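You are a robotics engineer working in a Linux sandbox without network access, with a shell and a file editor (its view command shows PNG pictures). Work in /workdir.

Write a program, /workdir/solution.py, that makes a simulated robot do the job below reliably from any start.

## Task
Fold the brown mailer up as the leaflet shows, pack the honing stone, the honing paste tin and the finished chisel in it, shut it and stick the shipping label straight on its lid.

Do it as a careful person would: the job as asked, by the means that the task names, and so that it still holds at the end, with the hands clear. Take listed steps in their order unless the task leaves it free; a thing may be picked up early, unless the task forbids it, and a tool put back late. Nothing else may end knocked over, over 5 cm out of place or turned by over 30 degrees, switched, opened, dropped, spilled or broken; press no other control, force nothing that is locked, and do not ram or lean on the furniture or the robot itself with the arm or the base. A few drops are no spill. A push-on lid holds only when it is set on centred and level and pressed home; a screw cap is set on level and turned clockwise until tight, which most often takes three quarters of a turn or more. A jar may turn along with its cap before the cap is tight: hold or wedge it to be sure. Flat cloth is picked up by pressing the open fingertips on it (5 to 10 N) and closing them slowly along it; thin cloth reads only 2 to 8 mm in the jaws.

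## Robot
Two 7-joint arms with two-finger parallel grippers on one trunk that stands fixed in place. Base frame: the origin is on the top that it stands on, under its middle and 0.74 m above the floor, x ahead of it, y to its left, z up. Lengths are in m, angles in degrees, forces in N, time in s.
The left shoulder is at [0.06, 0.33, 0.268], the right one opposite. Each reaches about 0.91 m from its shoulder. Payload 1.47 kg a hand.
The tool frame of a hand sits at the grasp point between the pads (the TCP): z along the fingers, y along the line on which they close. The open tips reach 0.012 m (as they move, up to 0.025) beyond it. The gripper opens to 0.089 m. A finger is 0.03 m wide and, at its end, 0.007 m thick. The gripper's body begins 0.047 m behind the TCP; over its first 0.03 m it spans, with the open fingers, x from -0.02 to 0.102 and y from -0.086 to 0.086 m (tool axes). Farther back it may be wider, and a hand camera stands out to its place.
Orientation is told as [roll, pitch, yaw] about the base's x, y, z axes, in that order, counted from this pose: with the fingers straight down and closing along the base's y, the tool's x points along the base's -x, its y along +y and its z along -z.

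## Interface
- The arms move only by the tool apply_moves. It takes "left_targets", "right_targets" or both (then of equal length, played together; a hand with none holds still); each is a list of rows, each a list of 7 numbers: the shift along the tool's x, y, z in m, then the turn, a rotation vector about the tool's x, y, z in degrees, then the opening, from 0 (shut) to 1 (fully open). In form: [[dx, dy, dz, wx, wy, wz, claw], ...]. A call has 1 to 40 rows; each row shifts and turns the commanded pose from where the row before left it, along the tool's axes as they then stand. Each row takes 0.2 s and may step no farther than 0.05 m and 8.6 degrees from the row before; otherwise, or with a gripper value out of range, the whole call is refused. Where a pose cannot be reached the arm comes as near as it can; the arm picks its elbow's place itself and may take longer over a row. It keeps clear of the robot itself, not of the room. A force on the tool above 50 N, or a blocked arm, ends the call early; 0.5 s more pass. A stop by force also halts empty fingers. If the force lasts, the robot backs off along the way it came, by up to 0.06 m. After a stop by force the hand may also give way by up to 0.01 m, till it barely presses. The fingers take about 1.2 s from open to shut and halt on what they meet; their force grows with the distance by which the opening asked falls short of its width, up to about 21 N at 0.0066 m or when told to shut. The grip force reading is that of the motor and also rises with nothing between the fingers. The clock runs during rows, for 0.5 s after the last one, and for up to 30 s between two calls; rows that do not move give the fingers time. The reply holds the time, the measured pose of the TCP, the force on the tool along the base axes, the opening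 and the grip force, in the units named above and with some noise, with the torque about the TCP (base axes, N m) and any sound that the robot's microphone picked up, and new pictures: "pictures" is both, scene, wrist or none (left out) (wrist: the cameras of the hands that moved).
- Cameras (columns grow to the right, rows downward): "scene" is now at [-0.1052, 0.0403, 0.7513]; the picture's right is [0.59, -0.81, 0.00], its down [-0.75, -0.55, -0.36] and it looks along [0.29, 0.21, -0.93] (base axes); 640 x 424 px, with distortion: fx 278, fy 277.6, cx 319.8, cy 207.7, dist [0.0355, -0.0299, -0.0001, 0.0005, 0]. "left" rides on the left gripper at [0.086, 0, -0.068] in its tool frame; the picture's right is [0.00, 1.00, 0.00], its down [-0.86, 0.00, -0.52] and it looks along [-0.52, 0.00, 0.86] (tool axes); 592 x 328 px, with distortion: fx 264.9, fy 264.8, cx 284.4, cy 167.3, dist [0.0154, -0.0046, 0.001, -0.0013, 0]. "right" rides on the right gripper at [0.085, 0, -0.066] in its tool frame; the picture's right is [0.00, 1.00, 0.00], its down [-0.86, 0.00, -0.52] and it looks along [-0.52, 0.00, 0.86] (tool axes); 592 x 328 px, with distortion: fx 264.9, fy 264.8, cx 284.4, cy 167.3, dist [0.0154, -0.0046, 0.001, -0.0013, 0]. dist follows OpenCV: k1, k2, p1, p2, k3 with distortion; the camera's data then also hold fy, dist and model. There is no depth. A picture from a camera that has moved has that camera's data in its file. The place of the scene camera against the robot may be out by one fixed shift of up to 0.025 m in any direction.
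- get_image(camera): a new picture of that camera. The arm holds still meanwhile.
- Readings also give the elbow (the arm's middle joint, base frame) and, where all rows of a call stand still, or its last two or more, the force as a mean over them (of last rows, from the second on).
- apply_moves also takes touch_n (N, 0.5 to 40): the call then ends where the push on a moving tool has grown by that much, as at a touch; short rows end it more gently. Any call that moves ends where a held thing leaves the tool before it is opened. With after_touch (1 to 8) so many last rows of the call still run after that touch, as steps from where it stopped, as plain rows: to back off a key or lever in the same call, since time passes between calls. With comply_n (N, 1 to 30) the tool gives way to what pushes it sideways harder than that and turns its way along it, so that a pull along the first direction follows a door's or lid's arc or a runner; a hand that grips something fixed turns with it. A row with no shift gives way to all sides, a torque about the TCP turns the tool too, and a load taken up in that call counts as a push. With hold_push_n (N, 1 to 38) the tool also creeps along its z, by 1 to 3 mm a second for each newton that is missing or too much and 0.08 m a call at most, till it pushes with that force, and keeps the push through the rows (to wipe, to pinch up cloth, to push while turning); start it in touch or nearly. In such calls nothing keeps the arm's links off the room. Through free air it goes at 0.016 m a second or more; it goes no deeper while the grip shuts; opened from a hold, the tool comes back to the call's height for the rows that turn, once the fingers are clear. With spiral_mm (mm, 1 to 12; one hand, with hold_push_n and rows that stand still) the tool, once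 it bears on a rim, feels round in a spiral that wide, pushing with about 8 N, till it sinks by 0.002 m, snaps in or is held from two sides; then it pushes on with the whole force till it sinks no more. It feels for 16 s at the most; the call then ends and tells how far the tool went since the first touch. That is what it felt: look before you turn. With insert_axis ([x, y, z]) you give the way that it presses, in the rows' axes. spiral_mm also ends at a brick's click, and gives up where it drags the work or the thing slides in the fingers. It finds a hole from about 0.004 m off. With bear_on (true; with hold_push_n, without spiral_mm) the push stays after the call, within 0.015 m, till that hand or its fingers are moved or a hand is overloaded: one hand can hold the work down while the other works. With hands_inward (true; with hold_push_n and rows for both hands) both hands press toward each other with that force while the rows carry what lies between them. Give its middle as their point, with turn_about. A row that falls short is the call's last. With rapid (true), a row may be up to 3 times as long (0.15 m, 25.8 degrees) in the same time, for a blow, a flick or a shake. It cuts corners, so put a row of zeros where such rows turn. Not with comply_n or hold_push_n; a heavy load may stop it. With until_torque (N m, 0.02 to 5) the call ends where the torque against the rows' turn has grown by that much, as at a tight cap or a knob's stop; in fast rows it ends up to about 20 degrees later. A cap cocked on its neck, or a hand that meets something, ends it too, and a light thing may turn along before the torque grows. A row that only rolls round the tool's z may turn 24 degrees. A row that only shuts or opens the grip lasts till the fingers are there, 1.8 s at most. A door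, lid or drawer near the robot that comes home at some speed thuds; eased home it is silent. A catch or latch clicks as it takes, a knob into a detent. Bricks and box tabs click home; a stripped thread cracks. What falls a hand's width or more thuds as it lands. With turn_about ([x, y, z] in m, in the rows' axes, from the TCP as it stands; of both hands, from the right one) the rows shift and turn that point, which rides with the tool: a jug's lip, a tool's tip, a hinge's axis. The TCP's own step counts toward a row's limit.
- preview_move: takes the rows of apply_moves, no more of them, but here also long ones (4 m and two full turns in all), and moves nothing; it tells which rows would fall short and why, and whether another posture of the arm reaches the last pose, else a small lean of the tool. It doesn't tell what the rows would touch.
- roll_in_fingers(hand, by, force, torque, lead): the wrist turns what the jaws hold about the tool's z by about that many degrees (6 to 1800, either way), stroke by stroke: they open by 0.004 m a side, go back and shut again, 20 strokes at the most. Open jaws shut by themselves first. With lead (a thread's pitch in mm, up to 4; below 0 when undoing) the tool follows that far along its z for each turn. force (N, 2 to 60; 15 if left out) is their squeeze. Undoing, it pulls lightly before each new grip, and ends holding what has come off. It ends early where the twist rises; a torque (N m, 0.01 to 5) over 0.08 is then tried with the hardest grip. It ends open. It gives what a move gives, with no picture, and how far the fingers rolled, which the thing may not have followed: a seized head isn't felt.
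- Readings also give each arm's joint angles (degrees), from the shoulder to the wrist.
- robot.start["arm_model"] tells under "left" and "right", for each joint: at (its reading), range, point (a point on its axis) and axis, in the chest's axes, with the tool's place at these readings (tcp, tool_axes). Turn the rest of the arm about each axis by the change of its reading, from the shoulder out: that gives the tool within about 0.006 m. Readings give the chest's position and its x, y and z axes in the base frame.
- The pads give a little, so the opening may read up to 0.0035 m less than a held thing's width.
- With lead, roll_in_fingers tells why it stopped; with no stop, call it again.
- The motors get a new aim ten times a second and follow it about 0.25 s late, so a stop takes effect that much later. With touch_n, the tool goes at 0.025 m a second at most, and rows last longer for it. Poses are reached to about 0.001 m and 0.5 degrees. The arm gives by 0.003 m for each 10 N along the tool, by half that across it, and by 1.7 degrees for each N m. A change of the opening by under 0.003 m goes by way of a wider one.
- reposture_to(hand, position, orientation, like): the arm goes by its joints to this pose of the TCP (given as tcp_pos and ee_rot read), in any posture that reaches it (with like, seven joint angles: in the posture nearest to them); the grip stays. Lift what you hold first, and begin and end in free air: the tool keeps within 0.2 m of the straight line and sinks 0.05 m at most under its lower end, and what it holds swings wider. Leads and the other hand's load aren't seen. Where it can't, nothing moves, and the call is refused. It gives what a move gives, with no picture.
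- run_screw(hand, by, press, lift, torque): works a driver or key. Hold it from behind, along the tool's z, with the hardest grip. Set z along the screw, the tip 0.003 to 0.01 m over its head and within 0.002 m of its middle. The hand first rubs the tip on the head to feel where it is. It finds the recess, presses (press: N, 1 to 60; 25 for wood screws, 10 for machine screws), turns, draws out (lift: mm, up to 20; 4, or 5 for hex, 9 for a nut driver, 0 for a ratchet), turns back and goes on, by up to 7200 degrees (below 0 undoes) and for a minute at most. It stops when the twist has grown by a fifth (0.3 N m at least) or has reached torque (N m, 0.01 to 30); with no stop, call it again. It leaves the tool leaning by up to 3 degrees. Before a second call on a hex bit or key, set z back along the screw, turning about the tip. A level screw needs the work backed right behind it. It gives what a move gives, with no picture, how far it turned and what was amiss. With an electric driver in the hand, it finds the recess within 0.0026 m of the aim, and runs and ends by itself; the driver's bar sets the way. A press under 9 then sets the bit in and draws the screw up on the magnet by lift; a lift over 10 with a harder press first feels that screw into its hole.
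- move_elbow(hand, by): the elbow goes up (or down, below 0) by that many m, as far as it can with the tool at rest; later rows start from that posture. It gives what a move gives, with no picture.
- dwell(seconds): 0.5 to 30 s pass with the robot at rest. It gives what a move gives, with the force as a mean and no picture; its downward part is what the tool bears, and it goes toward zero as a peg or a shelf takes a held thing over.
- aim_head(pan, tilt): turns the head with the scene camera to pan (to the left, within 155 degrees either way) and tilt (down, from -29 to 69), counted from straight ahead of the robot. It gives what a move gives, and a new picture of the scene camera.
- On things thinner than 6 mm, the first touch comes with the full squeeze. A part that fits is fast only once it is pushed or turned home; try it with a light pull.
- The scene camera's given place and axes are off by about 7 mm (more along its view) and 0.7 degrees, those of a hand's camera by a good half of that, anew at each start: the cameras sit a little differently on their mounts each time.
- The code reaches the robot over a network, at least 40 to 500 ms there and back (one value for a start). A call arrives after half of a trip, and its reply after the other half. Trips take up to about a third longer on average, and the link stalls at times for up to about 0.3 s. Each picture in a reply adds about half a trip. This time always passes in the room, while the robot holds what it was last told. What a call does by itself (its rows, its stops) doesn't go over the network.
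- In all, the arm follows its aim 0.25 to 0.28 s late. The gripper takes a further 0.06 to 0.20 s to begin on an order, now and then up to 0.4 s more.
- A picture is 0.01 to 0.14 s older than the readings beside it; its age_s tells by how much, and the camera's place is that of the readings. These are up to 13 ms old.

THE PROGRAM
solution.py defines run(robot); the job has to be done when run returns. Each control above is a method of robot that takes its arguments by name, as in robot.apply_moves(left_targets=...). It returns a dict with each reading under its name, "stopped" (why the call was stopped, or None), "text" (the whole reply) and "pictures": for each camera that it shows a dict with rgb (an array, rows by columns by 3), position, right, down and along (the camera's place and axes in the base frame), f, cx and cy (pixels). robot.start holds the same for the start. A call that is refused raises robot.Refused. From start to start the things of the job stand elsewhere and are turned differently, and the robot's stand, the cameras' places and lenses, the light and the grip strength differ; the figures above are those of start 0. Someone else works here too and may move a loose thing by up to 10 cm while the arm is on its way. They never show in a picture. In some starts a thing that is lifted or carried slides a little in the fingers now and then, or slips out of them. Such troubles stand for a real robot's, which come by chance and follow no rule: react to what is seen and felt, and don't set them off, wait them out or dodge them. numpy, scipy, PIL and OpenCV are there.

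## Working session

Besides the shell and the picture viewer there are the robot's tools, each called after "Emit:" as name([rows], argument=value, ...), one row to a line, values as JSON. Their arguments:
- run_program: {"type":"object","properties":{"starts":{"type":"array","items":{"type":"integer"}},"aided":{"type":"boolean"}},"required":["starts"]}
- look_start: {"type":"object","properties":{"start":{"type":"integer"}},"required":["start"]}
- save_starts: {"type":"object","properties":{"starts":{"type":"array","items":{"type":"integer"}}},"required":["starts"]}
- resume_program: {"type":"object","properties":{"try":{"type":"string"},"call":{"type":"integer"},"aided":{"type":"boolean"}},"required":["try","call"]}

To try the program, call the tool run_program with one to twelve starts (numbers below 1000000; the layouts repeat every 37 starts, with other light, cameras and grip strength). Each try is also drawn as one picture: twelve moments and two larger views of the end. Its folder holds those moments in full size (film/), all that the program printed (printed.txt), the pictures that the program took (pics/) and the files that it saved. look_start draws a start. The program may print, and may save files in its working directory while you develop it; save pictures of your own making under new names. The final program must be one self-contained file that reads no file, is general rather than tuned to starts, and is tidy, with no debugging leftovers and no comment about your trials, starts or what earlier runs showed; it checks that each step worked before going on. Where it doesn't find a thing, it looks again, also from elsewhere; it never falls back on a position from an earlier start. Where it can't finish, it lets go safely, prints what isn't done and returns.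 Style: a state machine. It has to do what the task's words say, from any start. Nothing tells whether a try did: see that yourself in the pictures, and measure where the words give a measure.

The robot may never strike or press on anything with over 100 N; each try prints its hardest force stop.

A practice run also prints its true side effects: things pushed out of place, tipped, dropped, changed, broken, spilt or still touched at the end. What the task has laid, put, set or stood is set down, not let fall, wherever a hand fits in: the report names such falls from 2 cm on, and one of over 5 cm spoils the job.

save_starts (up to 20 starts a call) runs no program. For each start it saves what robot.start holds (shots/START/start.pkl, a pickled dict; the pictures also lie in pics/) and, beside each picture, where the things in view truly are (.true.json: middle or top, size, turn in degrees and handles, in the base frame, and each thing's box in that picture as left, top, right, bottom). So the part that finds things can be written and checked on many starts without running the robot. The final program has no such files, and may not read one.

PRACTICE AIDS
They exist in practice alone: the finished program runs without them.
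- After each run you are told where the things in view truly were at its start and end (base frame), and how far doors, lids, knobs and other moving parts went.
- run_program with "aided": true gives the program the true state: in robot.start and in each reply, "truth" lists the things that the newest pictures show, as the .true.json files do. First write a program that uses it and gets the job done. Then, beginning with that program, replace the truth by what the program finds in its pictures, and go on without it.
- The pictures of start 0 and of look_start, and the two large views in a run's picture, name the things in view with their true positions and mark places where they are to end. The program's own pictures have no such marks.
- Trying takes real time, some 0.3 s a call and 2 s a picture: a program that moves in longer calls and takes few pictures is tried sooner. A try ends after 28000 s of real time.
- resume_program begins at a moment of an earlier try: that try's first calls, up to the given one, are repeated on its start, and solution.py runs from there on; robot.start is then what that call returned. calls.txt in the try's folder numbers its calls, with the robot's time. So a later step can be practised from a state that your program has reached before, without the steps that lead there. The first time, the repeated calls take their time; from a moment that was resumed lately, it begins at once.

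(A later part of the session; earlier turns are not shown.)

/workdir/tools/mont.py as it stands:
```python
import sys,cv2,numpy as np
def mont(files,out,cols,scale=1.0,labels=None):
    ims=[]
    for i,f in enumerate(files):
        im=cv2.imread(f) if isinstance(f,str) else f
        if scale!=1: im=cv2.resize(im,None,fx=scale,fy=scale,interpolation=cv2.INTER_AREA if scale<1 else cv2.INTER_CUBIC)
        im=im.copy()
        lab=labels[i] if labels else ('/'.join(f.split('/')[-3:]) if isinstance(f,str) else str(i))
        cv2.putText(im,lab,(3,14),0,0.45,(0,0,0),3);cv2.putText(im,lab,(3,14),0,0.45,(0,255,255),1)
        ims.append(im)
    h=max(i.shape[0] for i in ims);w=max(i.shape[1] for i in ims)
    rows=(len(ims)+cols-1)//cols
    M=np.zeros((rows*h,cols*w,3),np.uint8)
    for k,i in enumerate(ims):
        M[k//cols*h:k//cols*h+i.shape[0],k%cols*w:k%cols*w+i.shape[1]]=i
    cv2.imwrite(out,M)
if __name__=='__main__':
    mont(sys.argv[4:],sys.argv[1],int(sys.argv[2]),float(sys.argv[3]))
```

View /workdir/v/a.png

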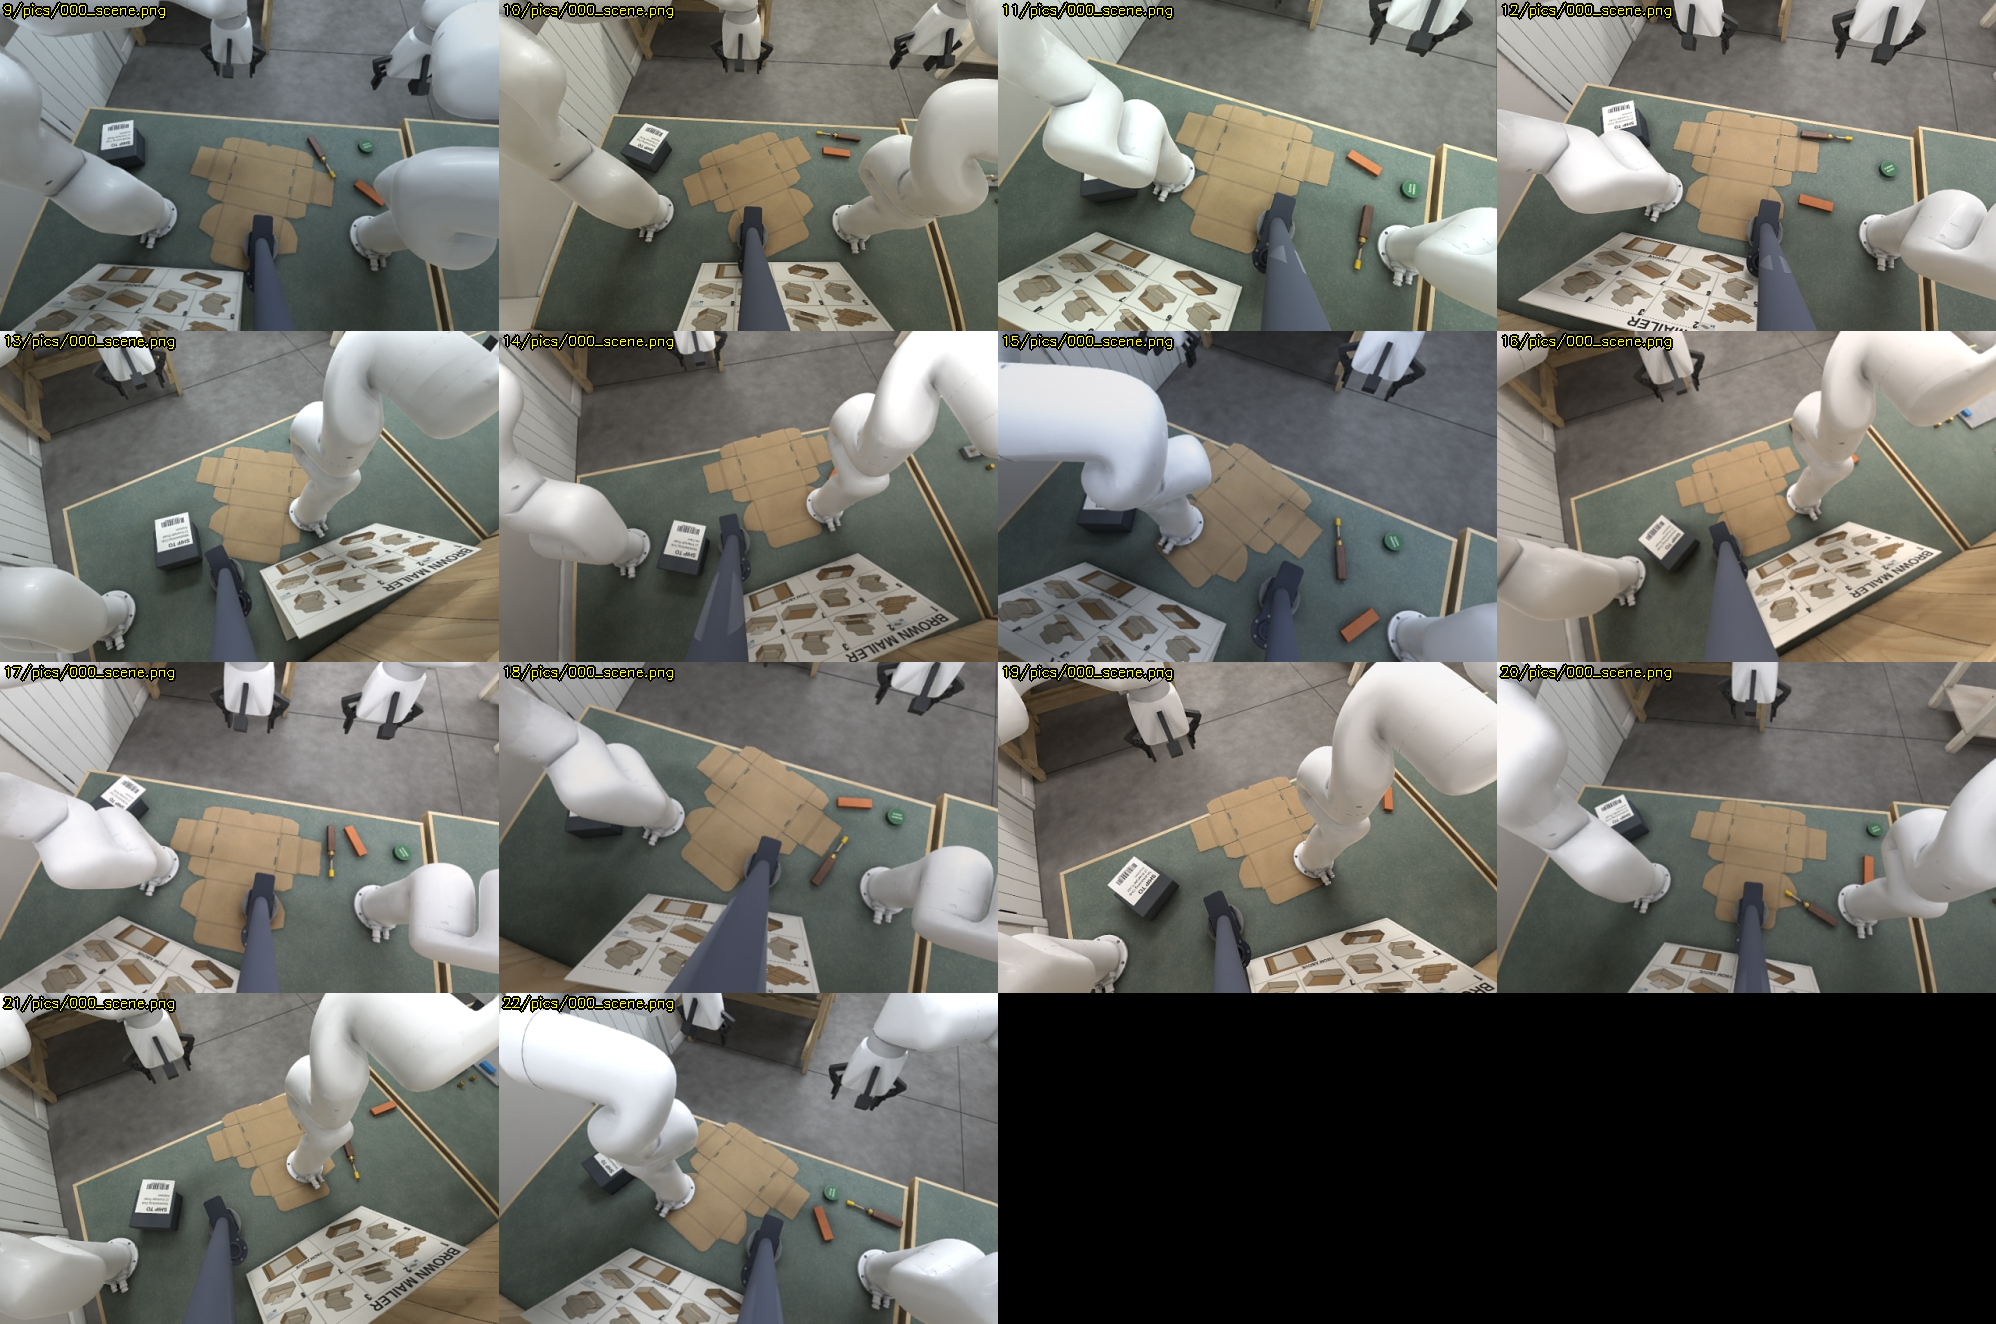

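View /workdir/v/b.png

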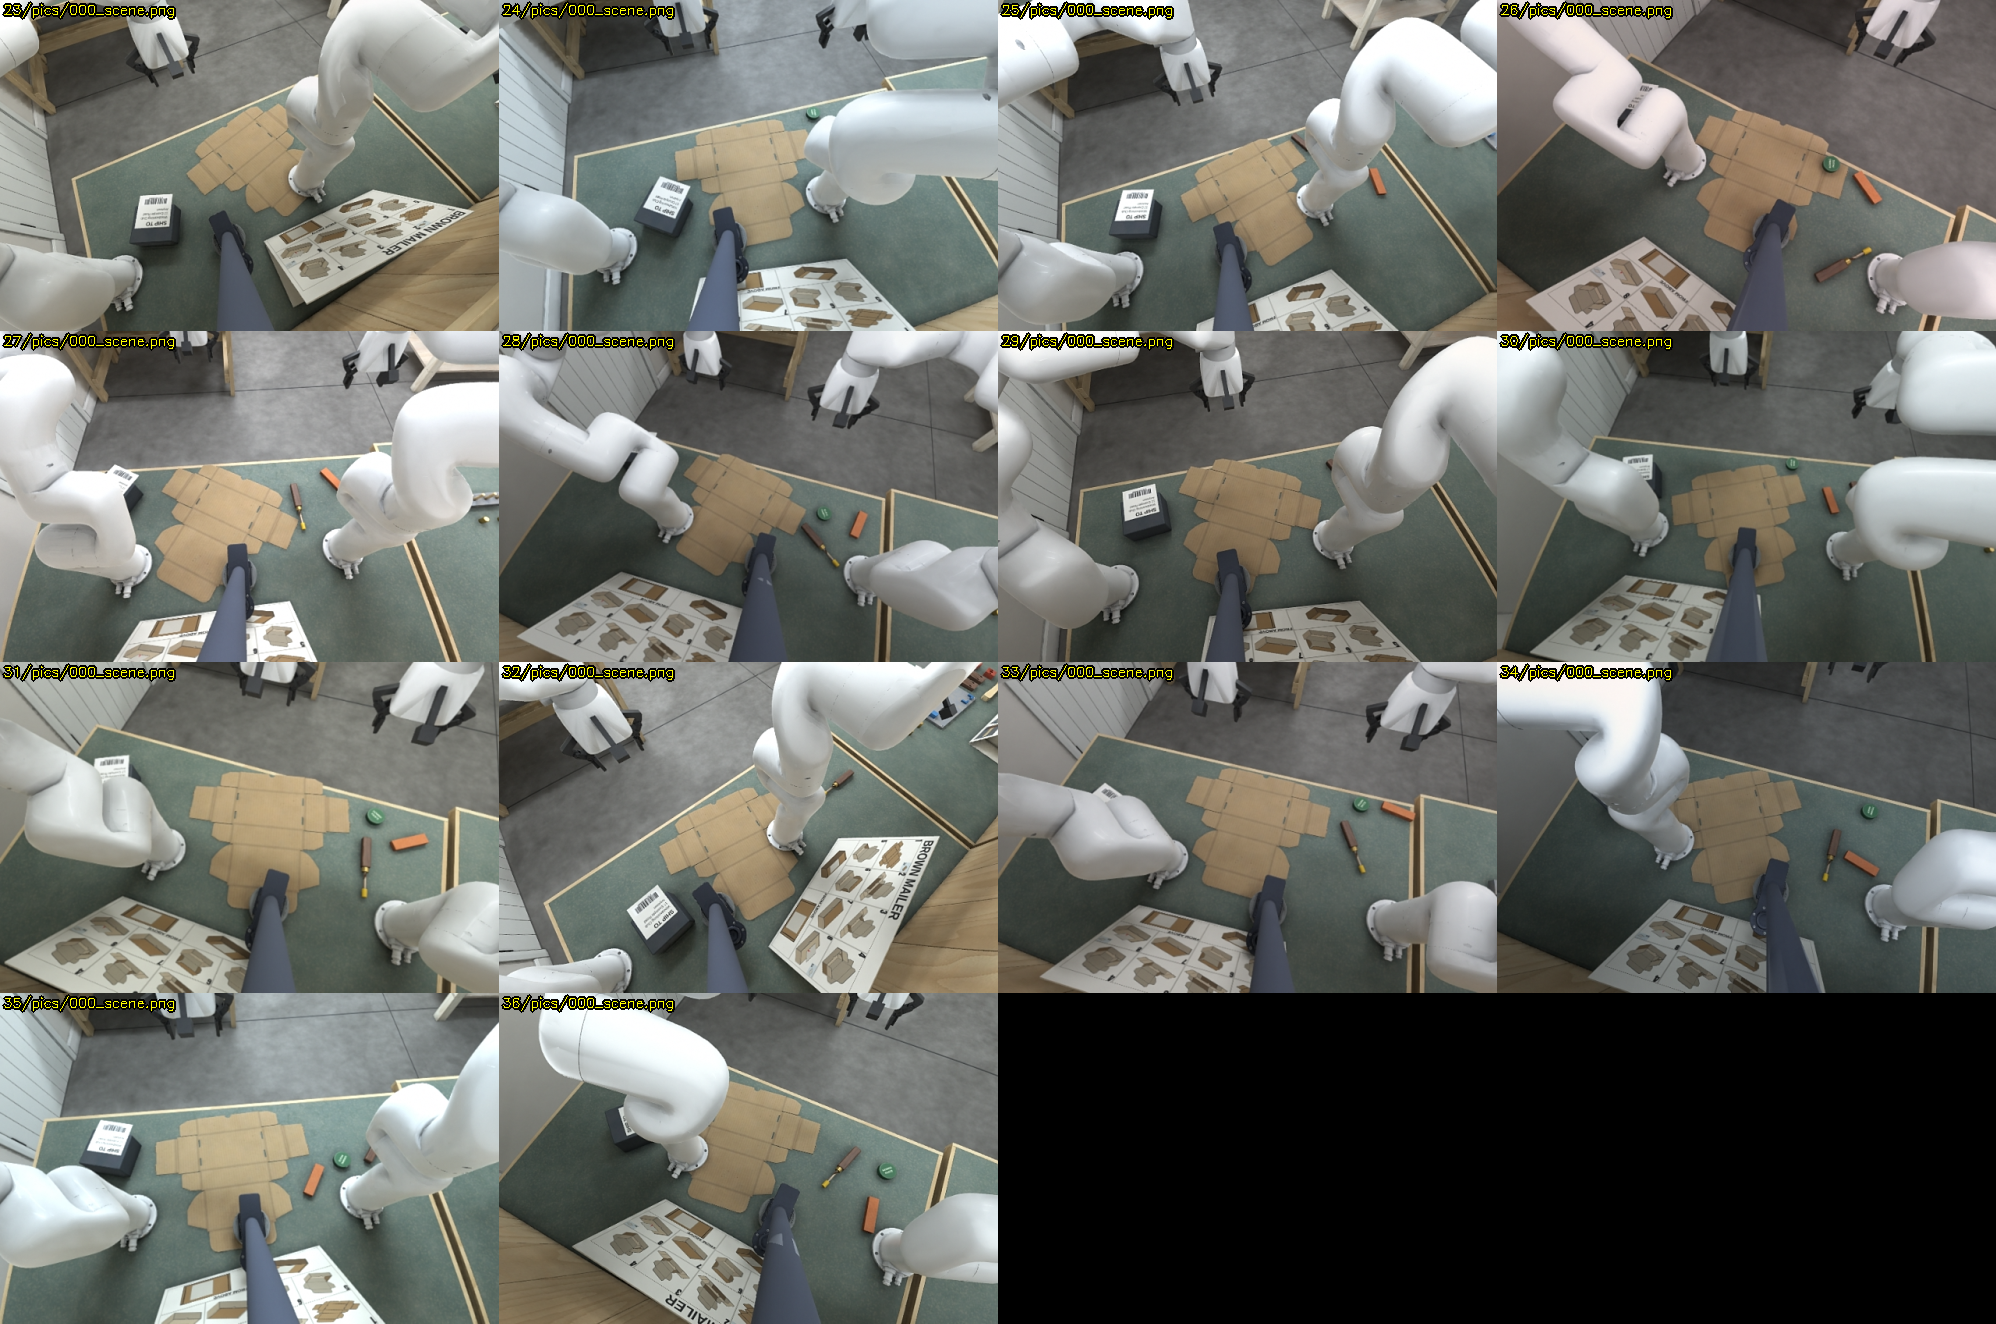

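```bash
cd /workdir
python3 - <<'E'
import json
for s in (20,35,14,19):
    th={}
    for c in ['scene','left','right']:
        for t in json.load(open(f'/workdir/shots/{s}/pics/000_{c}.true.json'))['things']: th[t['name']]=t
    print(s)
    for n,t in th.items():
        if s==20 or not n.startswith('brown'): print('  ',{k:v for k,v in t.items() if k not in('box','moves','tilt')})
E
cat > lib0.py <<'E'
import numpy as np, cv2, time
from scipy.spatial.transform import Rotation as Rot
R0=np.diag([-1.,1,-1])
def rpy(r): return Rot.from_euler('xyz',r,degrees=True).as_matrix()@R0
def pose(rep,h): return np.array(rep[h+'_tcp_pos'],float), rpy(rep[h+'_ee_rot'])
def rows_to(p,R,p1,R1,g,step=0.04,ang=8):
    n=int(max(1,np.ceil(np.linalg.norm(p1-p)/step),np.ceil(np.degrees(Rot.from_matrix(R.T@R1).magnitude())/ang)))
    w=Rot.from_matrix(R.T@R1).as_rotvec()/n
    out=[];Rc=R.copy()
    for i in range(n):
        out.append([*(Rc.T@(p1-p)/n),*np.degrees(w),g]);Rc=Rc@Rot.from_rotvec(w).as_matrix()
    return [[float(x) for x in r] for r in out]
E
cat > solution.py <<'E'
import sys; sys.path.insert(0,'/workdir')
import numpy as np, os, time
def run(robot):
    print(os.getcwd(), os.listdir('.'))
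    print([m for m in dir(robot) if not m.startswith('_')])
    try:
        import lib0; print('lib ok')
    except Exception as e: print(e)
    for pan,tilt in ((130,65),(0,69),(-60,60),(60,60)):
        r=robot.aim_head(pan=pan,tilt=tilt)
        print(r['text'])
    print(r.get('truth'))
E
```

```text
20
   {'name': 'brown mailer', 'centre': [0.268, -0.003, 0.002], 'size': [0.216, 0.123, 0.003], 'yaw': 86.0, 'foot_top_z': [0.0, 0.003]}
   {'name': 'honing stone', 'centre': [0.172, -0.372, 0.009], 'size': [0.1, 0.028, 0.017], 'yaw': -8.0, 'foot_top_z': [0.0, 0.017]}
   {'name': 'brown mailer inside', 'top': [0.264, -0.003, 0.003], 'size': [0.172, 0.096], 'yaw': 86.0}
   {'name': 'honing paste tin', 'centre': [0.327, -0.415, 0.009], 'size': [0.051, 0.051, 0.018], 'yaw': 118.0, 'foot_top_z': [0.0, 0.018]}
   {'name': 'finished chisel', 'centre': [0.038, -0.178, 0.01], 'size': [0.17, 0.024, 0.02], 'yaw': 62.0, 'foot_top_z': [0.0, 0.02]}
   {'name': 'shipping label', 'centre': [0.268, 0.491, 0.075], 'size': [0.1, 0.1, 0.0], 'yaw': 130.0, 'foot_top_z': [0.074, 0.076]}
   {'name': 'maple dowel', 'centre': [0.187, -0.848, 0.033], 'size': [0.01, 0.01, 0.056], 'yaw': 90.0, 'foot_top_z': [0.005, 0.061]}
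   {'name': 'dowel rack', 'centre': [0.187, -0.785, 0.011], 'size': [0.17, 0.044, 0.022], 'yaw': 90.0, 'foot_top_z': [0.0, 0.022]}
   {'name': 'brown mailer front wall', 'centre': [0.361, -0.01, 0.002], 'axis': [-0.07, -1.0, 0.0], 'pivot': [0.33, -0.008, 0.002], 'now': 0.0, 'shut_open': [90.0, 0.0]}
   {'name': 'brown mailer right front ear', 'centre': [0.37, 0.122, 0.002], 'handles': [[0.367, 0.144, 0.002]], 'axis': [1.0, -0.07, 0.0], 'pivot': [0.37, 0.095, 0.002], 'now': -0.0, 'shut_open': [90.0, 0.0]}
   {'name': 'brown mailer right outer wall', 'centre': [0.279, 0.136, 0.002], 'axis': [1.0, -0.07, 0.0], 'pivot': [0.276, 0.105, 0.002], 'now': 0.0, 'shut_open': [90.0, 0.0]}
   {'name': 'brown mailer left front ear', 'centre': [0.35, -0.142, 0.002], 'handles': [[0.345, -0.164, 0.002]], 'axis': [-1.0, 0.07, 0.0], 'pivot': [0.354, -0.115, 0.002], 'now': -0.0, 'shut_open': [90.0, 0.0]}
   {'name': 'brown mailer right wall top', 'centre': [0.281, 0.171, 0.002], 'axis': [1.0, -0.07, 0.0], 'pivot': [0.281, 0.168, 0.002], 'now': 0.0, 'shut_open': [90.0, 0.0]}
35
   {'name': 'honing stone', 'centre': [0.122, -0.199, 0.009], 'size': [0.1, 0.028, 0.017], 'yaw': 148.0, 'foot_top_z': [0.0, 0.017]}
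   {'name': 'honing paste tin', 'centre': [0.177, -0.296, 0.009], 'size': [0.051, 0.051, 0.018], 'yaw': 143.0, 'foot_top_z': [0.0, 0.018]}
   {'name': 'finished chisel', 'centre': [0.231, -0.425, 0.01], 'size': [0.17, 0.024, 0.02], 'yaw': -38.0, 'foot_top_z': [0.0, 0.02]}
   {'name': 'shipping label', 'centre': [0.285, 0.388, 0.075], 'size': [0.1, 0.1, 0.0], 'yaw': 76.0, 'foot_top_z': [0.074, 0.076]}
   {'name': 'maple dowel', 'centre': [0.187, -0.898, 0.033], 'size': [0.01, 0.01, 0.056], 'yaw': 90.0, 'foot_top_z': [0.005, 0.061]}
   {'name': 'dowel rack', 'centre': [0.187, -0.835, 0.011], 'size': [0.17, 0.044, 0.022], 'yaw': 90.0, 'foot_top_z': [0.0, 0.022]}
14
   {'name': 'honing stone', 'centre': [0.176, -0.418, 0.009], 'size': [0.1, 0.028, 0.017], 'yaw': 134.0, 'foot_top_z': [0.0, 0.017]}
   {'name': 'honing paste tin', 'centre': [0.203, -0.529, 0.009], 'size': [0.051, 0.051, 0.018], 'yaw': 24.0, 'foot_top_z': [0.0, 0.018]}
   {'name': 'finished chisel', 'centre': [0.326, -0.555, 0.01], 'size': [0.17, 0.024, 0.02], 'yaw': -80.0, 'foot_top_z': [0.0, 0.02]}
   {'name': 'shipping label', 'centre': [0.035, 0.137, 0.075], 'size': [0.1, 0.1, 0.0], 'yaw': 67.0, 'foot_top_z': [0.074, 0.076]}
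   {'name': 'maple dowel', 'centre': [0.137, -1.048, 0.033], 'size': [0.01, 0.01, 0.056], 'yaw': 90.0, 'foot_top_z': [0.005, 0.061]}
   {'name': 'dowel rack', 'centre': [0.137, -0.985, 0.011], 'size': [0.17, 0.044, 0.022], 'yaw': 90.0, 'foot_top_z': [0.0, 0.022]}
19
   {'name': 'honing stone', 'centre': [0.137, -0.692, 0.009], 'size': [0.1, 0.028, 0.017], 'yaw': 142.0, 'foot_top_z': [0.0, 0.017]}
   {'name': 'honing paste tin', 'centre': [0.302, -0.718, 0.009], 'size': [0.051, 0.051, 0.018], 'yaw': -114.0, 'foot_top_z': [0.0, 0.018]}
   {'name': 'finished chisel', 'centre': [0.215, -0.505, 0.01], 'size': [0.17, 0.024, 0.02], 'yaw': 156.0, 'foot_top_z': [0.0, 0.02]}
   {'name': 'shipping label', 'centre': [0.21, 0.183, 0.075], 'size': [0.1, 0.1, 0.0], 'yaw': 121.0, 'foot_top_z': [0.074, 0.076]}
   {'name': 'maple dowel', 'centre': [0.137, -1.064, 0.033], 'size': [0.01, 0.01, 0.056], 'yaw': 90.0, 'foot_top_z': [0.005, 0.061]}
   {'name': 'label feeder', 'centre': [0.182, 0.166, 0.038], 'size': [0.12, 0.118, 0.075], 'yaw': 121.0, 'foot_top_z': [0.0, 0.075]}
```

Emit:
run_program(starts=[0], aided=true)

```text
start 0: the program ran to its end; ended at 12 s after 4 calls; force stops 0; side effects: none; picture: runs/003_start0/film.png
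truly, at the start (base frame, m): brown mailer middle [0.282, 0.136, 0.002], turned 109.0 degrees; honing stone middle [0.139, -0.143, 0.009], turned 106.0 degrees; brown mailer inside top [0.278, 0.135, 0.003], turned 109.0 degrees; honing paste tin middle [0.318, -0.183, 0.009], turned 69.0 degrees; finished chisel middle [0.225, -0.176, 0.01], turned -77.0 degrees; shipping label middle [0.156, 0.494, 0.075], turned 85.0 degrees; brown mailer left front ear middle [0.411, 0.041, 0.002], turned to -0.0 degrees (shut 90.0, open 0.0); brown mailer left inner wall middle [0.35, -0.061, 0.002], turned to 0.0 degrees (shut 90.0, open 0.0); brown mailer left wall top middle [0.338, -0.029, 0.002], turned to 0.0 degrees (shut 90.0, open 0.0); brown mailer left outer wall middle [0.327, 0.004, 0.002], turned to 0.0 degrees (shut 90.0, open 0.0); brown mailer right front ear middle [0.325, 0.291, 0.002], turned to -0.0 degrees (shut 90.0, open 0.0); brown mailer front wall middle [0.369, 0.167, 0.002], turned to 0.0 degrees (shut 90.0, open 0.0); brown mailer right outer wall middle [0.236, 0.269, 0.002], turned to 0.0 degrees (shut 90.0, open 0.0); brown mailer left back ear middle [0.238, -0.019, 0.002], turned to 0.0 degrees (shut 90.0, open 0.0); brown mailer right wall top middle [0.225, 0.302, 0.002], turned to 0.0 degrees (shut 90.0, open 0.0); brown mailer right inner wall middle [0.214, 0.334, 0.002], turned to 0.0 degrees (shut 90.0, open 0.0)
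truly, at the end (base frame, m): brown mailer middle [0.282, 0.136, 0.002], turned 109.0 degrees; honing stone middle [0.139, -0.143, 0.009], turned 106.0 degrees; brown mailer inside top [0.278, 0.135, 0.003], turned 109.0 degrees; honing paste tin middle [0.318, -0.183, 0.009], turned 69.0 degrees; finished chisel middle [0.225, -0.176, 0.01], turned -77.0 degrees; shipping label middle [0.156, 0.494, 0.075], turned 85.0 degrees; brown mailer left front ear middle [0.411, 0.041, 0.002], turned to -0.0 degrees (shut 90.0, open 0.0); brown mailer left inner wall middle [0.35, -0.061, 0.002], turned to 0.0 degrees (shut 90.0, open 0.0); brown mailer left wall top middle [0.338, -0.029, 0.002], turned to 0.0 degrees (shut 90.0, open 0.0); brown mailer left outer wall middle [0.327, 0.004, 0.002], turned to 0.0 degrees (shut 90.0, open 0.0); brown mailer right front ear middle [0.325, 0.291, 0.002], turned to -0.0 degrees (shut 90.0, open 0.0); brown mailer front wall middle [0.369, 0.167, 0.002], turned to 0.0 degrees (shut 90.0, open 0.0); brown mailer right outer wall middle [0.236, 0.269, 0.002], turned to 0.0 degrees (shut 90.0, open 0.0); brown mailer left back ear middle [0.238, -0.019, 0.002], turned to 0.0 degrees (shut 90.0, open 0.0); brown mailer right wall top middle [0.225, 0.302, 0.002], turned to 0.0 degrees (shut 90.0, open 0.0); brown mailer right inner wall middle [0.214, 0.334, 0.002], turned to 0.0 degrees (shut 90.0, open 0.0)
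truly, parts that move: brown mailer left front ear turns from 90 (shut) to 0 (open) degrees: -0 at the start, -0 to -0 on the way, -0 at the end; brown mailer left inner wall turns from 90 (shut) to 0 (open) degrees: 0 at the start, 0 to 0 on the way, 0 at the end; brown mailer left wall top turns from 90 (shut) to 0 (open) degrees: 0 at the start, 0 to 0 on the way, 0 at the end; brown mailer left outer wall turns from 90 (shut) to 0 (open) degrees: 0 at the start, 0 to 0 on the way, 0 at the end; brown mailer right front ear turns from 90 (shut) to 0 (open) degrees: -0 at the start, -0 to -0 on the way, -0 at the end; brown mailer front wall turns from 90 (shut) to 0 (open) degrees: 0 at the start, 0 to 0 on the way, 0 at the end; brown mailer right outer wall turns from 90 (shut) to 0 (open) degrees: 0 at the start, 0 to 0 on the way, 0 at the end; brown mailer left back ear turns from 90 (shut) to 0 (open) degrees: 0 at the start, 0 to 0 on the way, 0 at the end
ste tin', 'centre': [0.318, -0.183, 0.009], 'size': [0.051, 0.051, 0.018], 'yaw': 69.0, 'tilt': 0, 'foot_top_z': [0.0, 0.018]}, {'name': 'finished chisel', 'centre': [0.225, -0.176, 0.01], 'size': [0.17, 0.024, 0.02], 'yaw': -77.0, 'tilt': 0, 'foot_top_z': [0.0, 0.02]}, {'name': 'shipping label', 'centre': [0.156, 0.494, 0.075], 'size': [0.1, 0.1, 0.0], 'yaw': 85.0, 'tilt': 0, 'foot_top_z': [0.074, 0.076]}, {'name': 'brown mailer left front ear', 'centre': [0.411, 0.041, 0.002], 'handles': [[0.415, 0.019, 0.002]], 'moves': 'turns', 'axis': [-0.95, -0.32, 0.0], 'pivot': [0.404, 0.068, 0.002], 'now': -0.0, 'shut_open': [90.0, 0.0]}, {'name': 'brown mailer left inner wall', 'centre': [0.35, -0.061, 0.002], 'handles': [[0.357, -0.083, 0.002]], 'moves': 'turns', 'axis': [-0.95, -0.32, 0.0], 'pivot': [0.339, -0.032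, 0.002], 'now': 0.0, 'shut_open': [90.0, 0.0]}, {'name': 'brown mailer left wall top', 'centre': [0.338, -0.029, 0.002], 'moves': 'turns', 'axis': [-0.95, -0.32, 0.0], 'pivot': [0.337, -0.026, 0.002], 'now': 0.0, 'shut_open': [90.0, 0.0]}, {'name': 'brown mailer left outer wall', 'centre': [0.327, 0.004, 0.002], 'moves': 'turns', 'axis': [-0.95, -0.32, 0.0], 'pivot': [0.317, 0.034, 0.002], 'now': 0.0, 'shut_open': [90.0, 0.0]}, {'name': 'brown mailer right front ear', 'centre': [0.325, 0.291, 0.002], 'handles': [[0.314, 0.311, 0.002]], 'moves': 'turns', 'axis': [0.95, 0.32, 0.0], 'pivot': [0.336, 0.266, 0.002], 'now': -0.0, 'shut_open': [90.0, 0.0]}, {'name': 'brown mailer front wall', 'centre': [0.369, 0.167, 0.002], 'moves': 'turns', 'axis': [0.32, -0.95, 0.0], 'pivot': [0.34, 0.156, 0.002], 'now': 0.0, 'shut_open': [90.0, 0.0]}, {'name': 'brown mailer right outer wall', 'centre': [0.236, 0.269, 0.002], 'moves': 'turns', 'axis': [0.95, 0.32, 0.0], 'pivot': [0.246, 0.239, 0.002], 'now': 0.0, 'shut_open': [90.0, 0.0]}, {'name': 'brown mailer left back ear', 'centre': [0.238, -0.019, 0.002], 'handles': [[0.249, -0.038, 0.002]], 'moves': 'turns', 'axis': [-0.95, -0.32, 0.0], 'pivot': [0.227, 0.007, 0.002], 'now': 0.0, 'shut_open': [90.0, 0.0]}, {'name': 'brown mailer right wall top', 'centre': [0.225, 0.302, 0.002], 'moves': 'turns', 'axis': [0.95, 0.32, 0.0], 'pivot': [0.226, 0.298, 0.002], 'now': 0.0, 'shut_open': [90.0, 0.0]}, {'name': 'brown mailer right inner wall', 'centre': [0.214, 0.334, 0.002], 'handles': [[0.206, 0.356, 0.002]], 'moves': 'turns', 'axis': [0.95, 0.32, 0.0], 'pivot': [0.224, 0.305, 0.002], 'now': 0.0, 'shut_open': [90.0, 0.0]}]
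```

```bash
cd /workdir; ls -R runs/003_start0; head -c 1800 runs/003_start0/printed.txt; cat runs/003_start0/calls.txt; python3 tools/mont.py v/a.png 2 1.4 runs/003_start0/pics/00[1-4]*scene.png
```

```text
runs/003_start0:
calls.txt
film
film.png
pics
printed.txt
solution.py

runs/003_start0/film:
00_0s.png
01_0s.png
02_3s.png
03_3s.png
04_6s.png
05_6s.png
06_8s.png
07_8s.png
08_11s.png
09_11s.png
10_12s.png
11_12s.png

runs/003_start0/pics:
000_left.json
000_left.png
000_right.json
000_right.png
000_scene.json
000_scene.png
001_scene.json
001_scene.png
002_scene.json
002_scene.png
003_scene.json
003_scene.png
004_scene.json
004_scene.png
/workdir/runs/003_start0 ['.link', 'solution.py', 'printed.txt', 'pics']
['Refused', 'start']
lib ok
time_s: 2.8
left_tcp_pos: [0.3885, 0.2516, 0.3454]
left_ee_rot: [0.0, 0.0, 0.0]
left_wrist_force: [0.1, -0.1, 0.0]
left_ft_torque: [0.05, 0.0, 0.04]
left_gripper_width: 0.0887
left_grip_force: 0.1
left_joint angles: [59.6, -34.5, -33.1, 122.7, -18.0, 87.3, -147.7]
left_elbow: [0.0193, 0.4555, 0.5364]
right_tcp_pos: [0.5023, -0.0671, 0.27]
right_ee_rot: [0.0, 0.0, 0.0]
right_wrist_force: [0.1, 0.1, -0.3]
right_ft_torque: [0.0, -0.01, -0.02]
right_gripper_width: 0.0889
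right_grip_force: 0.0
right_joint angles: [7.2, 7.9, 25.3, 101.3, -3.6, 71.6, -146.7]
right_elbow: [0.1436, -0.2962, 0.5514]
chest position: [-0.0001, -0.0001, 0.268]
chest axes: [[1.0, 0.0, 0.0], [0.0, 1.0, 0.0], [0.0, 0.0, 1.0]]
head pan, tilt: [130.1, 65.1]
time_s: 5.9
left_tcp_pos: [0.3885, 0.2516, 0.3454]
left_ee_rot: [0.0, 0.0, 0.0]
left_wrist_force: [-0.2, 0.2, -0.3]
left_ft_torque: [-0.01, 0.02, 0.0]
left_gripper_width: 0.0887
left_grip_force: 0.1
left_joint angles: [59.6, -34.5, -33.1, 122.7, -18.0, 87.3, -147.8]
left_elbow: [0.0193, 0.4555, 0.5364]
right_tcp_pos: [0.5023, -0.0671, 0.27]
right_ee_rot: [0.0, 0.0, 0.0]
right_wrist_force: [1.4, 0.1, -0.5]
right_ft_torque: [0.03, 0.01, -0.02]
right_gripper_width: 0.0889
right_grip_force: 0.1
right_joint angles: [7.2, 7.9, 25.3, 101.3, -3.6, 71.6, -146.7]
right_elbow: [0.1436, -0.2962, 0.5514]
chest position: [-0.0001, -0.0001, 0.268]
chest axes: [[1.0, 0.0, 0.0], [0.0, 1.0, 0.0], [0.0, 0.0, 1.0]]
head pan, tilt: [-0.1, 68.7]
time_s: 8.2
left_tcp_pos: [0.3885, 0.2516, 0.3454]
left_ee_rot: [0.0, 0.0, 0.0]
left_wrist_force: [0.9, 0.0, -0.5]
left_ft_torque: [0.02, 0.0, 0.03]
left_gripper_width: 0.0887
left_grip_force: 0.1
left_joint angles: [59.6, -34.5, -31 2.8 s aim_head
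2 5.9 s aim_head
3 8.2 s aim_head
4 11.2 s aim_head
```

View /workdir/runs/003_start0/film.png

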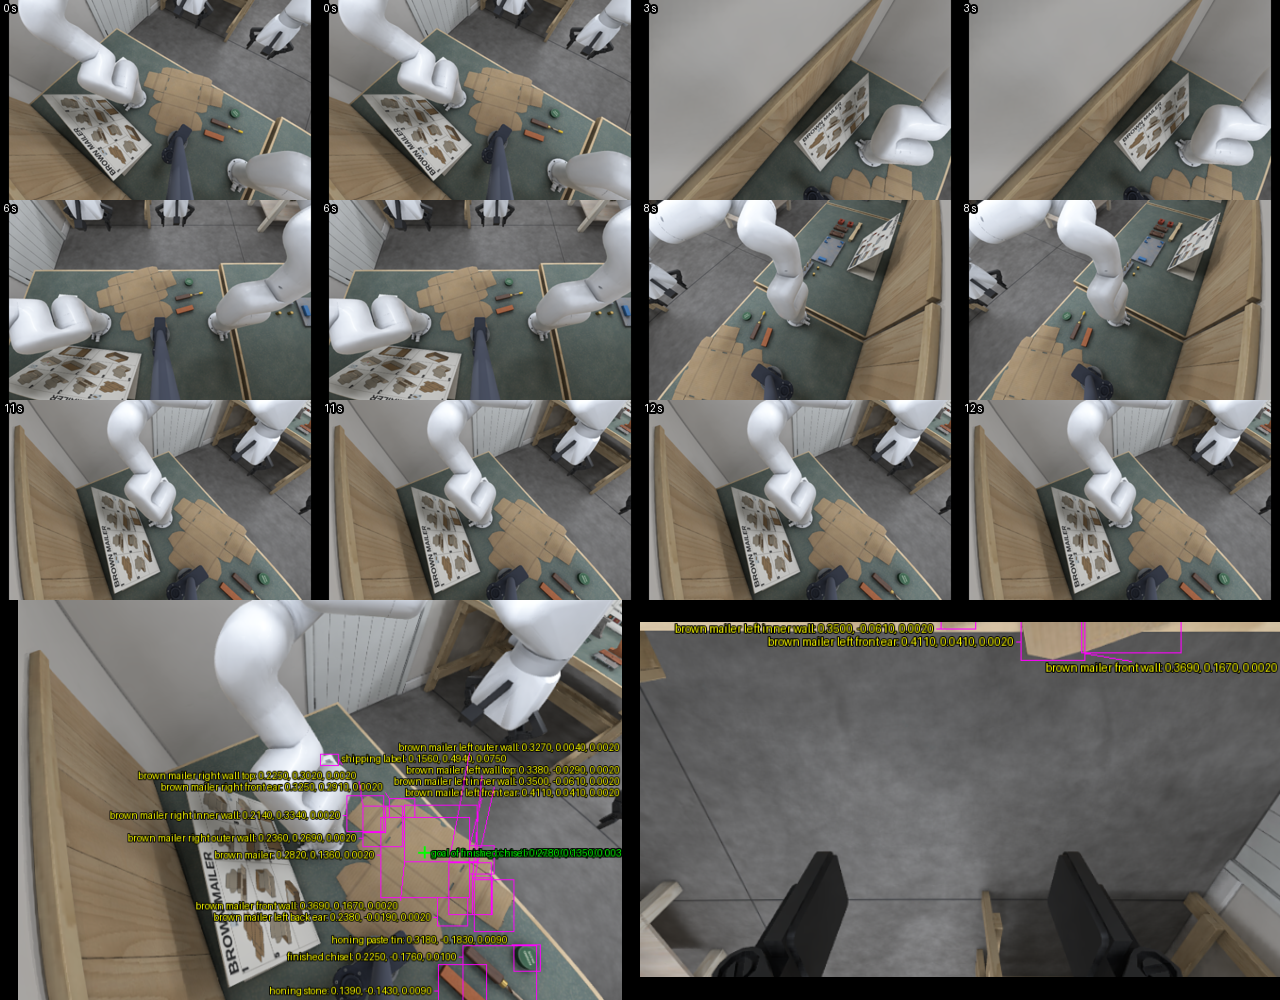

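View /workdir/v/a.png

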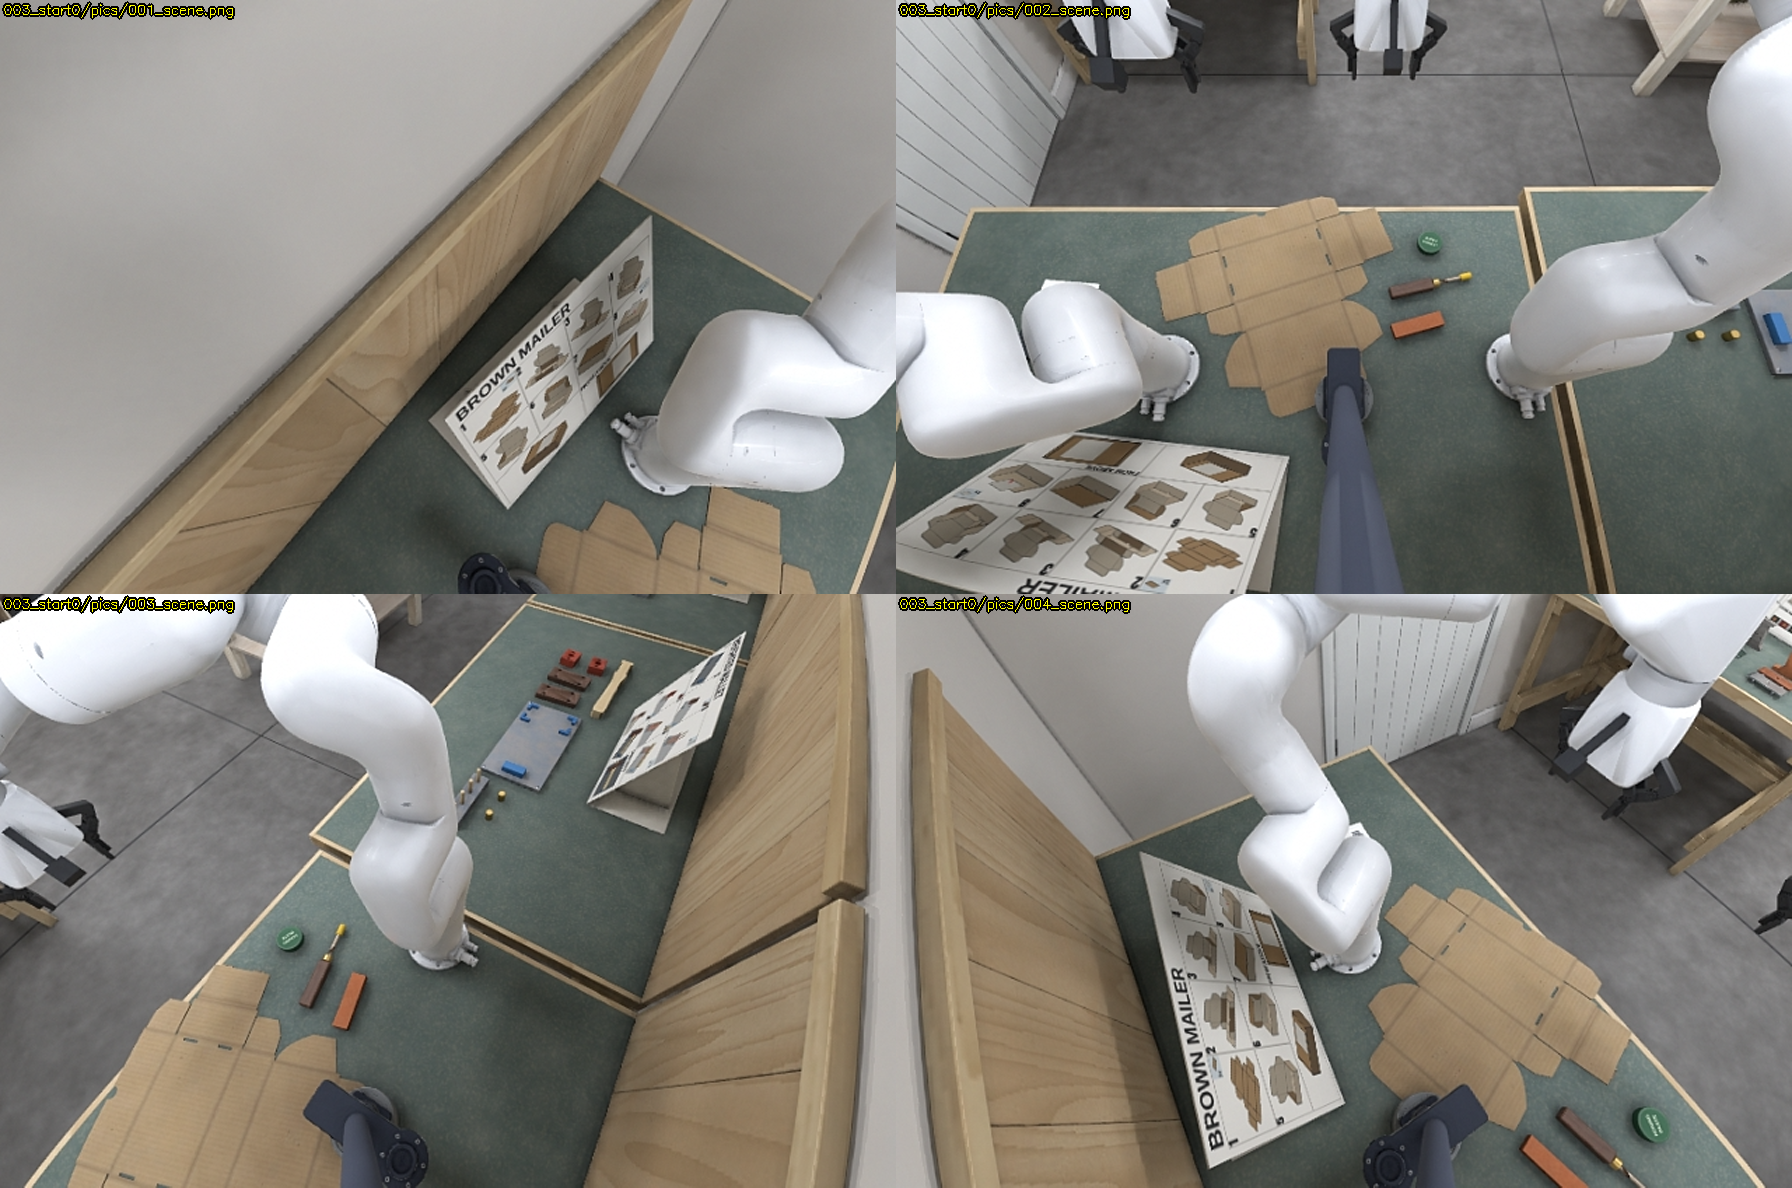

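```bash
cd /workdir; cat >> lib0.py <<'E'
import json
def loadpic(path):
    d=json.load(open(path[:-4]+'.json'))
    for k in ('position','right','down','along','dist'): d[k]=np.array(d[k],float)
    d['rgb']=cv2.imread(path)[:,:,::-1].copy()
    return d
def K(p): return np.array([[p['f'],0,p['cx']],[0,p.get('fy',p['f']),p['cy']],[0,0,1]])
def rays(p,uv):
    uv=np.array(uv,float).reshape(-1,1,2)
    n=cv2.undistortPoints(uv,K(p),np.array(p['dist'],float)).reshape(-1,2)
    return n[:,:1]*p['right']+n[:,1:]*p['down']+p['along']
def onplane(p,uv,z=0):
    d=rays(p,uv); return p['position']+d*((z-p['position'][2])/d[:,2])[:,None]
def project(p,X):
    X=np.asarray(X,float); sh=X.shape[:-1]; d=X.reshape(-1,3)-p['position']
    z=d@p['along']; z=np.where(z<1e-3,np.nan,z); x=d@p['right']/z; y=d@p['down']/z
    k1,k2,p1,p2,k3=p['dist']; r2=x*x+y*y; r2=np.where(r2>3.0,np.nan,r2); s=1+k1*r2+k2*r2*r2+k3*r2**3
    xd=x*s+2*p1*x*y+p2*(r2+2*x*x); yd=y*s+p1*(r2+2*y*y)+2*p2*x*y
    return np.stack([p['f']*xd+p['cx'],p.get('fy',p['f'])*yd+p['cy']],-1).reshape(*sh,2)
def ortho(p,o,ex,ey,w,h,res):
    u,v=np.meshgrid(np.arange(w),np.arange(h))
    X=np.array(o)+u[...,None]*res*np.array(ex)+v[...,None]*res*np.array(ey)
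    m=np.nan_to_num(project(p,X),nan=-99).astype(np.float32)
    return cv2.remap(p['rgb'],m[...,0],m[...,1],cv2.INTER_CUBIC)
def tri(ps,uvs):
    A=np.zeros((3,3));b=np.zeros(3)
    for p,uv in zip(ps,uvs):
        d=rays(p,uv)[0];d/=np.linalg.norm(d);M=np.eye(3)-np.outer(d,d);A+=M;b+=M@p['position']
    return np.linalg.solve(A,b)
def to_rpy(R): return [float(x) for x in Rot.from_matrix(R@R0.T).as_euler('xyz',degrees=True)]
CAMR=np.array([[0,1,0],[-0.8565,0,-0.5162],[-0.5162,0,0.8565]]).T  # right, down, along in tool
CAMP=np.array([0.086,0,-0.068])
def look_pose(eye,target,right):
    a=np.array(target,float)-eye;a/=np.linalg.norm(a);r=np.array(right,float);r-=a*(a@r);r/=np.linalg.norm(r);d=np.cross(a,r)
    R=np.stack([r,d,a],1)@CAMR.T
    return np.array(eye)-R@CAMP,R
E
python3 - <<'E'
from lib0 import *
a=loadpic('runs/003_start0/pics/001_scene.png');b=loadpic('runs/003_start0/pics/002_scene.png');c=loadpic('runs/003_start0/pics/004_scene.png')
print(onplane(b,[(281,326)]),onplane(a,[(509/1.4,508/1.4),(653/1.4,338/1.4)]))
print(tri([a,c],[(431/1.4,420/1.4),((1210-896)/1.4,(1168-594)/1.4)]))
print(tri([a,c],[(652/1.4,215/1.4),((1140-896)/1.4,(852-594)/1.4)]))
for p in (a,b,c): print(p['position'],p['along'])
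print(onplane(b,[((1343-896)/1.4,398/1.4),((1315-896)/1.4,398/1.4),((1373-896)/1.4,398/1.4),((1200-896)/1.4,362/1.4),(100,208/1.4),(400,208/1.4)]))
E
```

```text
[[-0.11381467  0.09607684  0.        ]] [[-9.44168489e-02  8.26434072e-02  1.11022302e-16]
 [-5.07257829e-02  5.11606050e-01  0.00000000e+00]]
[-0.25902002  0.09198766  0.27750742]
[-0.20115764  0.45750123  0.34079172]
[-0.208   0.0571  0.7559] [-0.2714  0.3228 -0.9067]
[-9.190e-02 -1.000e-04  7.513e-01] [ 3.630e-01 -5.000e-04 -9.318e-01]
[-0.1182  0.0721  0.7629] [ 0.2508  0.433  -0.8658]
[[-0.01430378  0.00118784  0.        ]
 [-0.01420741  0.05344604  0.        ]
 [-0.01433994 -0.05479172  0.        ]
 [ 0.05382797  0.27645592  0.        ]
 [ 0.40064074  0.68738784  0.        ]
 [ 0.40042859 -0.253194    0.        ]]
```

```bash
cd /workdir; cat > solution.py <<'E'
import sys; sys.path.insert(0,'/workdir')
from lib0 import *
def run(robot):
    def rep(h,p,R):
        try:
            r=robot.reposture_to(hand=h,position=[float(x) for x in p],orientation=to_rpy(R))
            print(h,r[h+'_tcp_pos'],r[h+'_ee_rot'],r[h+'_joint angles'],r['stopped'])
            robot.get_image(camera=h)
        except robot.Refused as e: print('refused',e)
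    rep('left',np.array([0.35,0.55,0.3]),rpy([0,0,180]))
    rep('left',np.array([0.24,0.53,0.2]),rpy([0,0,180]))
    rep('left',*look_pose(np.array([0.36,0.62,0.2]),[0.15,0.49,0.05],[0.5,-1,0]))
    rep('right',*look_pose(np.array([0.28,0.08,0.36]),[0.27,0.08,0.0],[0,-1,0]))
    rep('right',*look_pose(np.array([0.15,0.08,0.36]),[0.14,0.08,0.0],[0,-1,0]))
    rep('right',*look_pose(np.array([0.08,0.15,0.36]),[-0.16,0.25,0.15],[0,-1,0]))
    rep('right',*look_pose(np.array([0.0,0.15,0.30]),[-0.18,0.2,0.17],[0,-1,0]))
E
```

```text
(no output)
```

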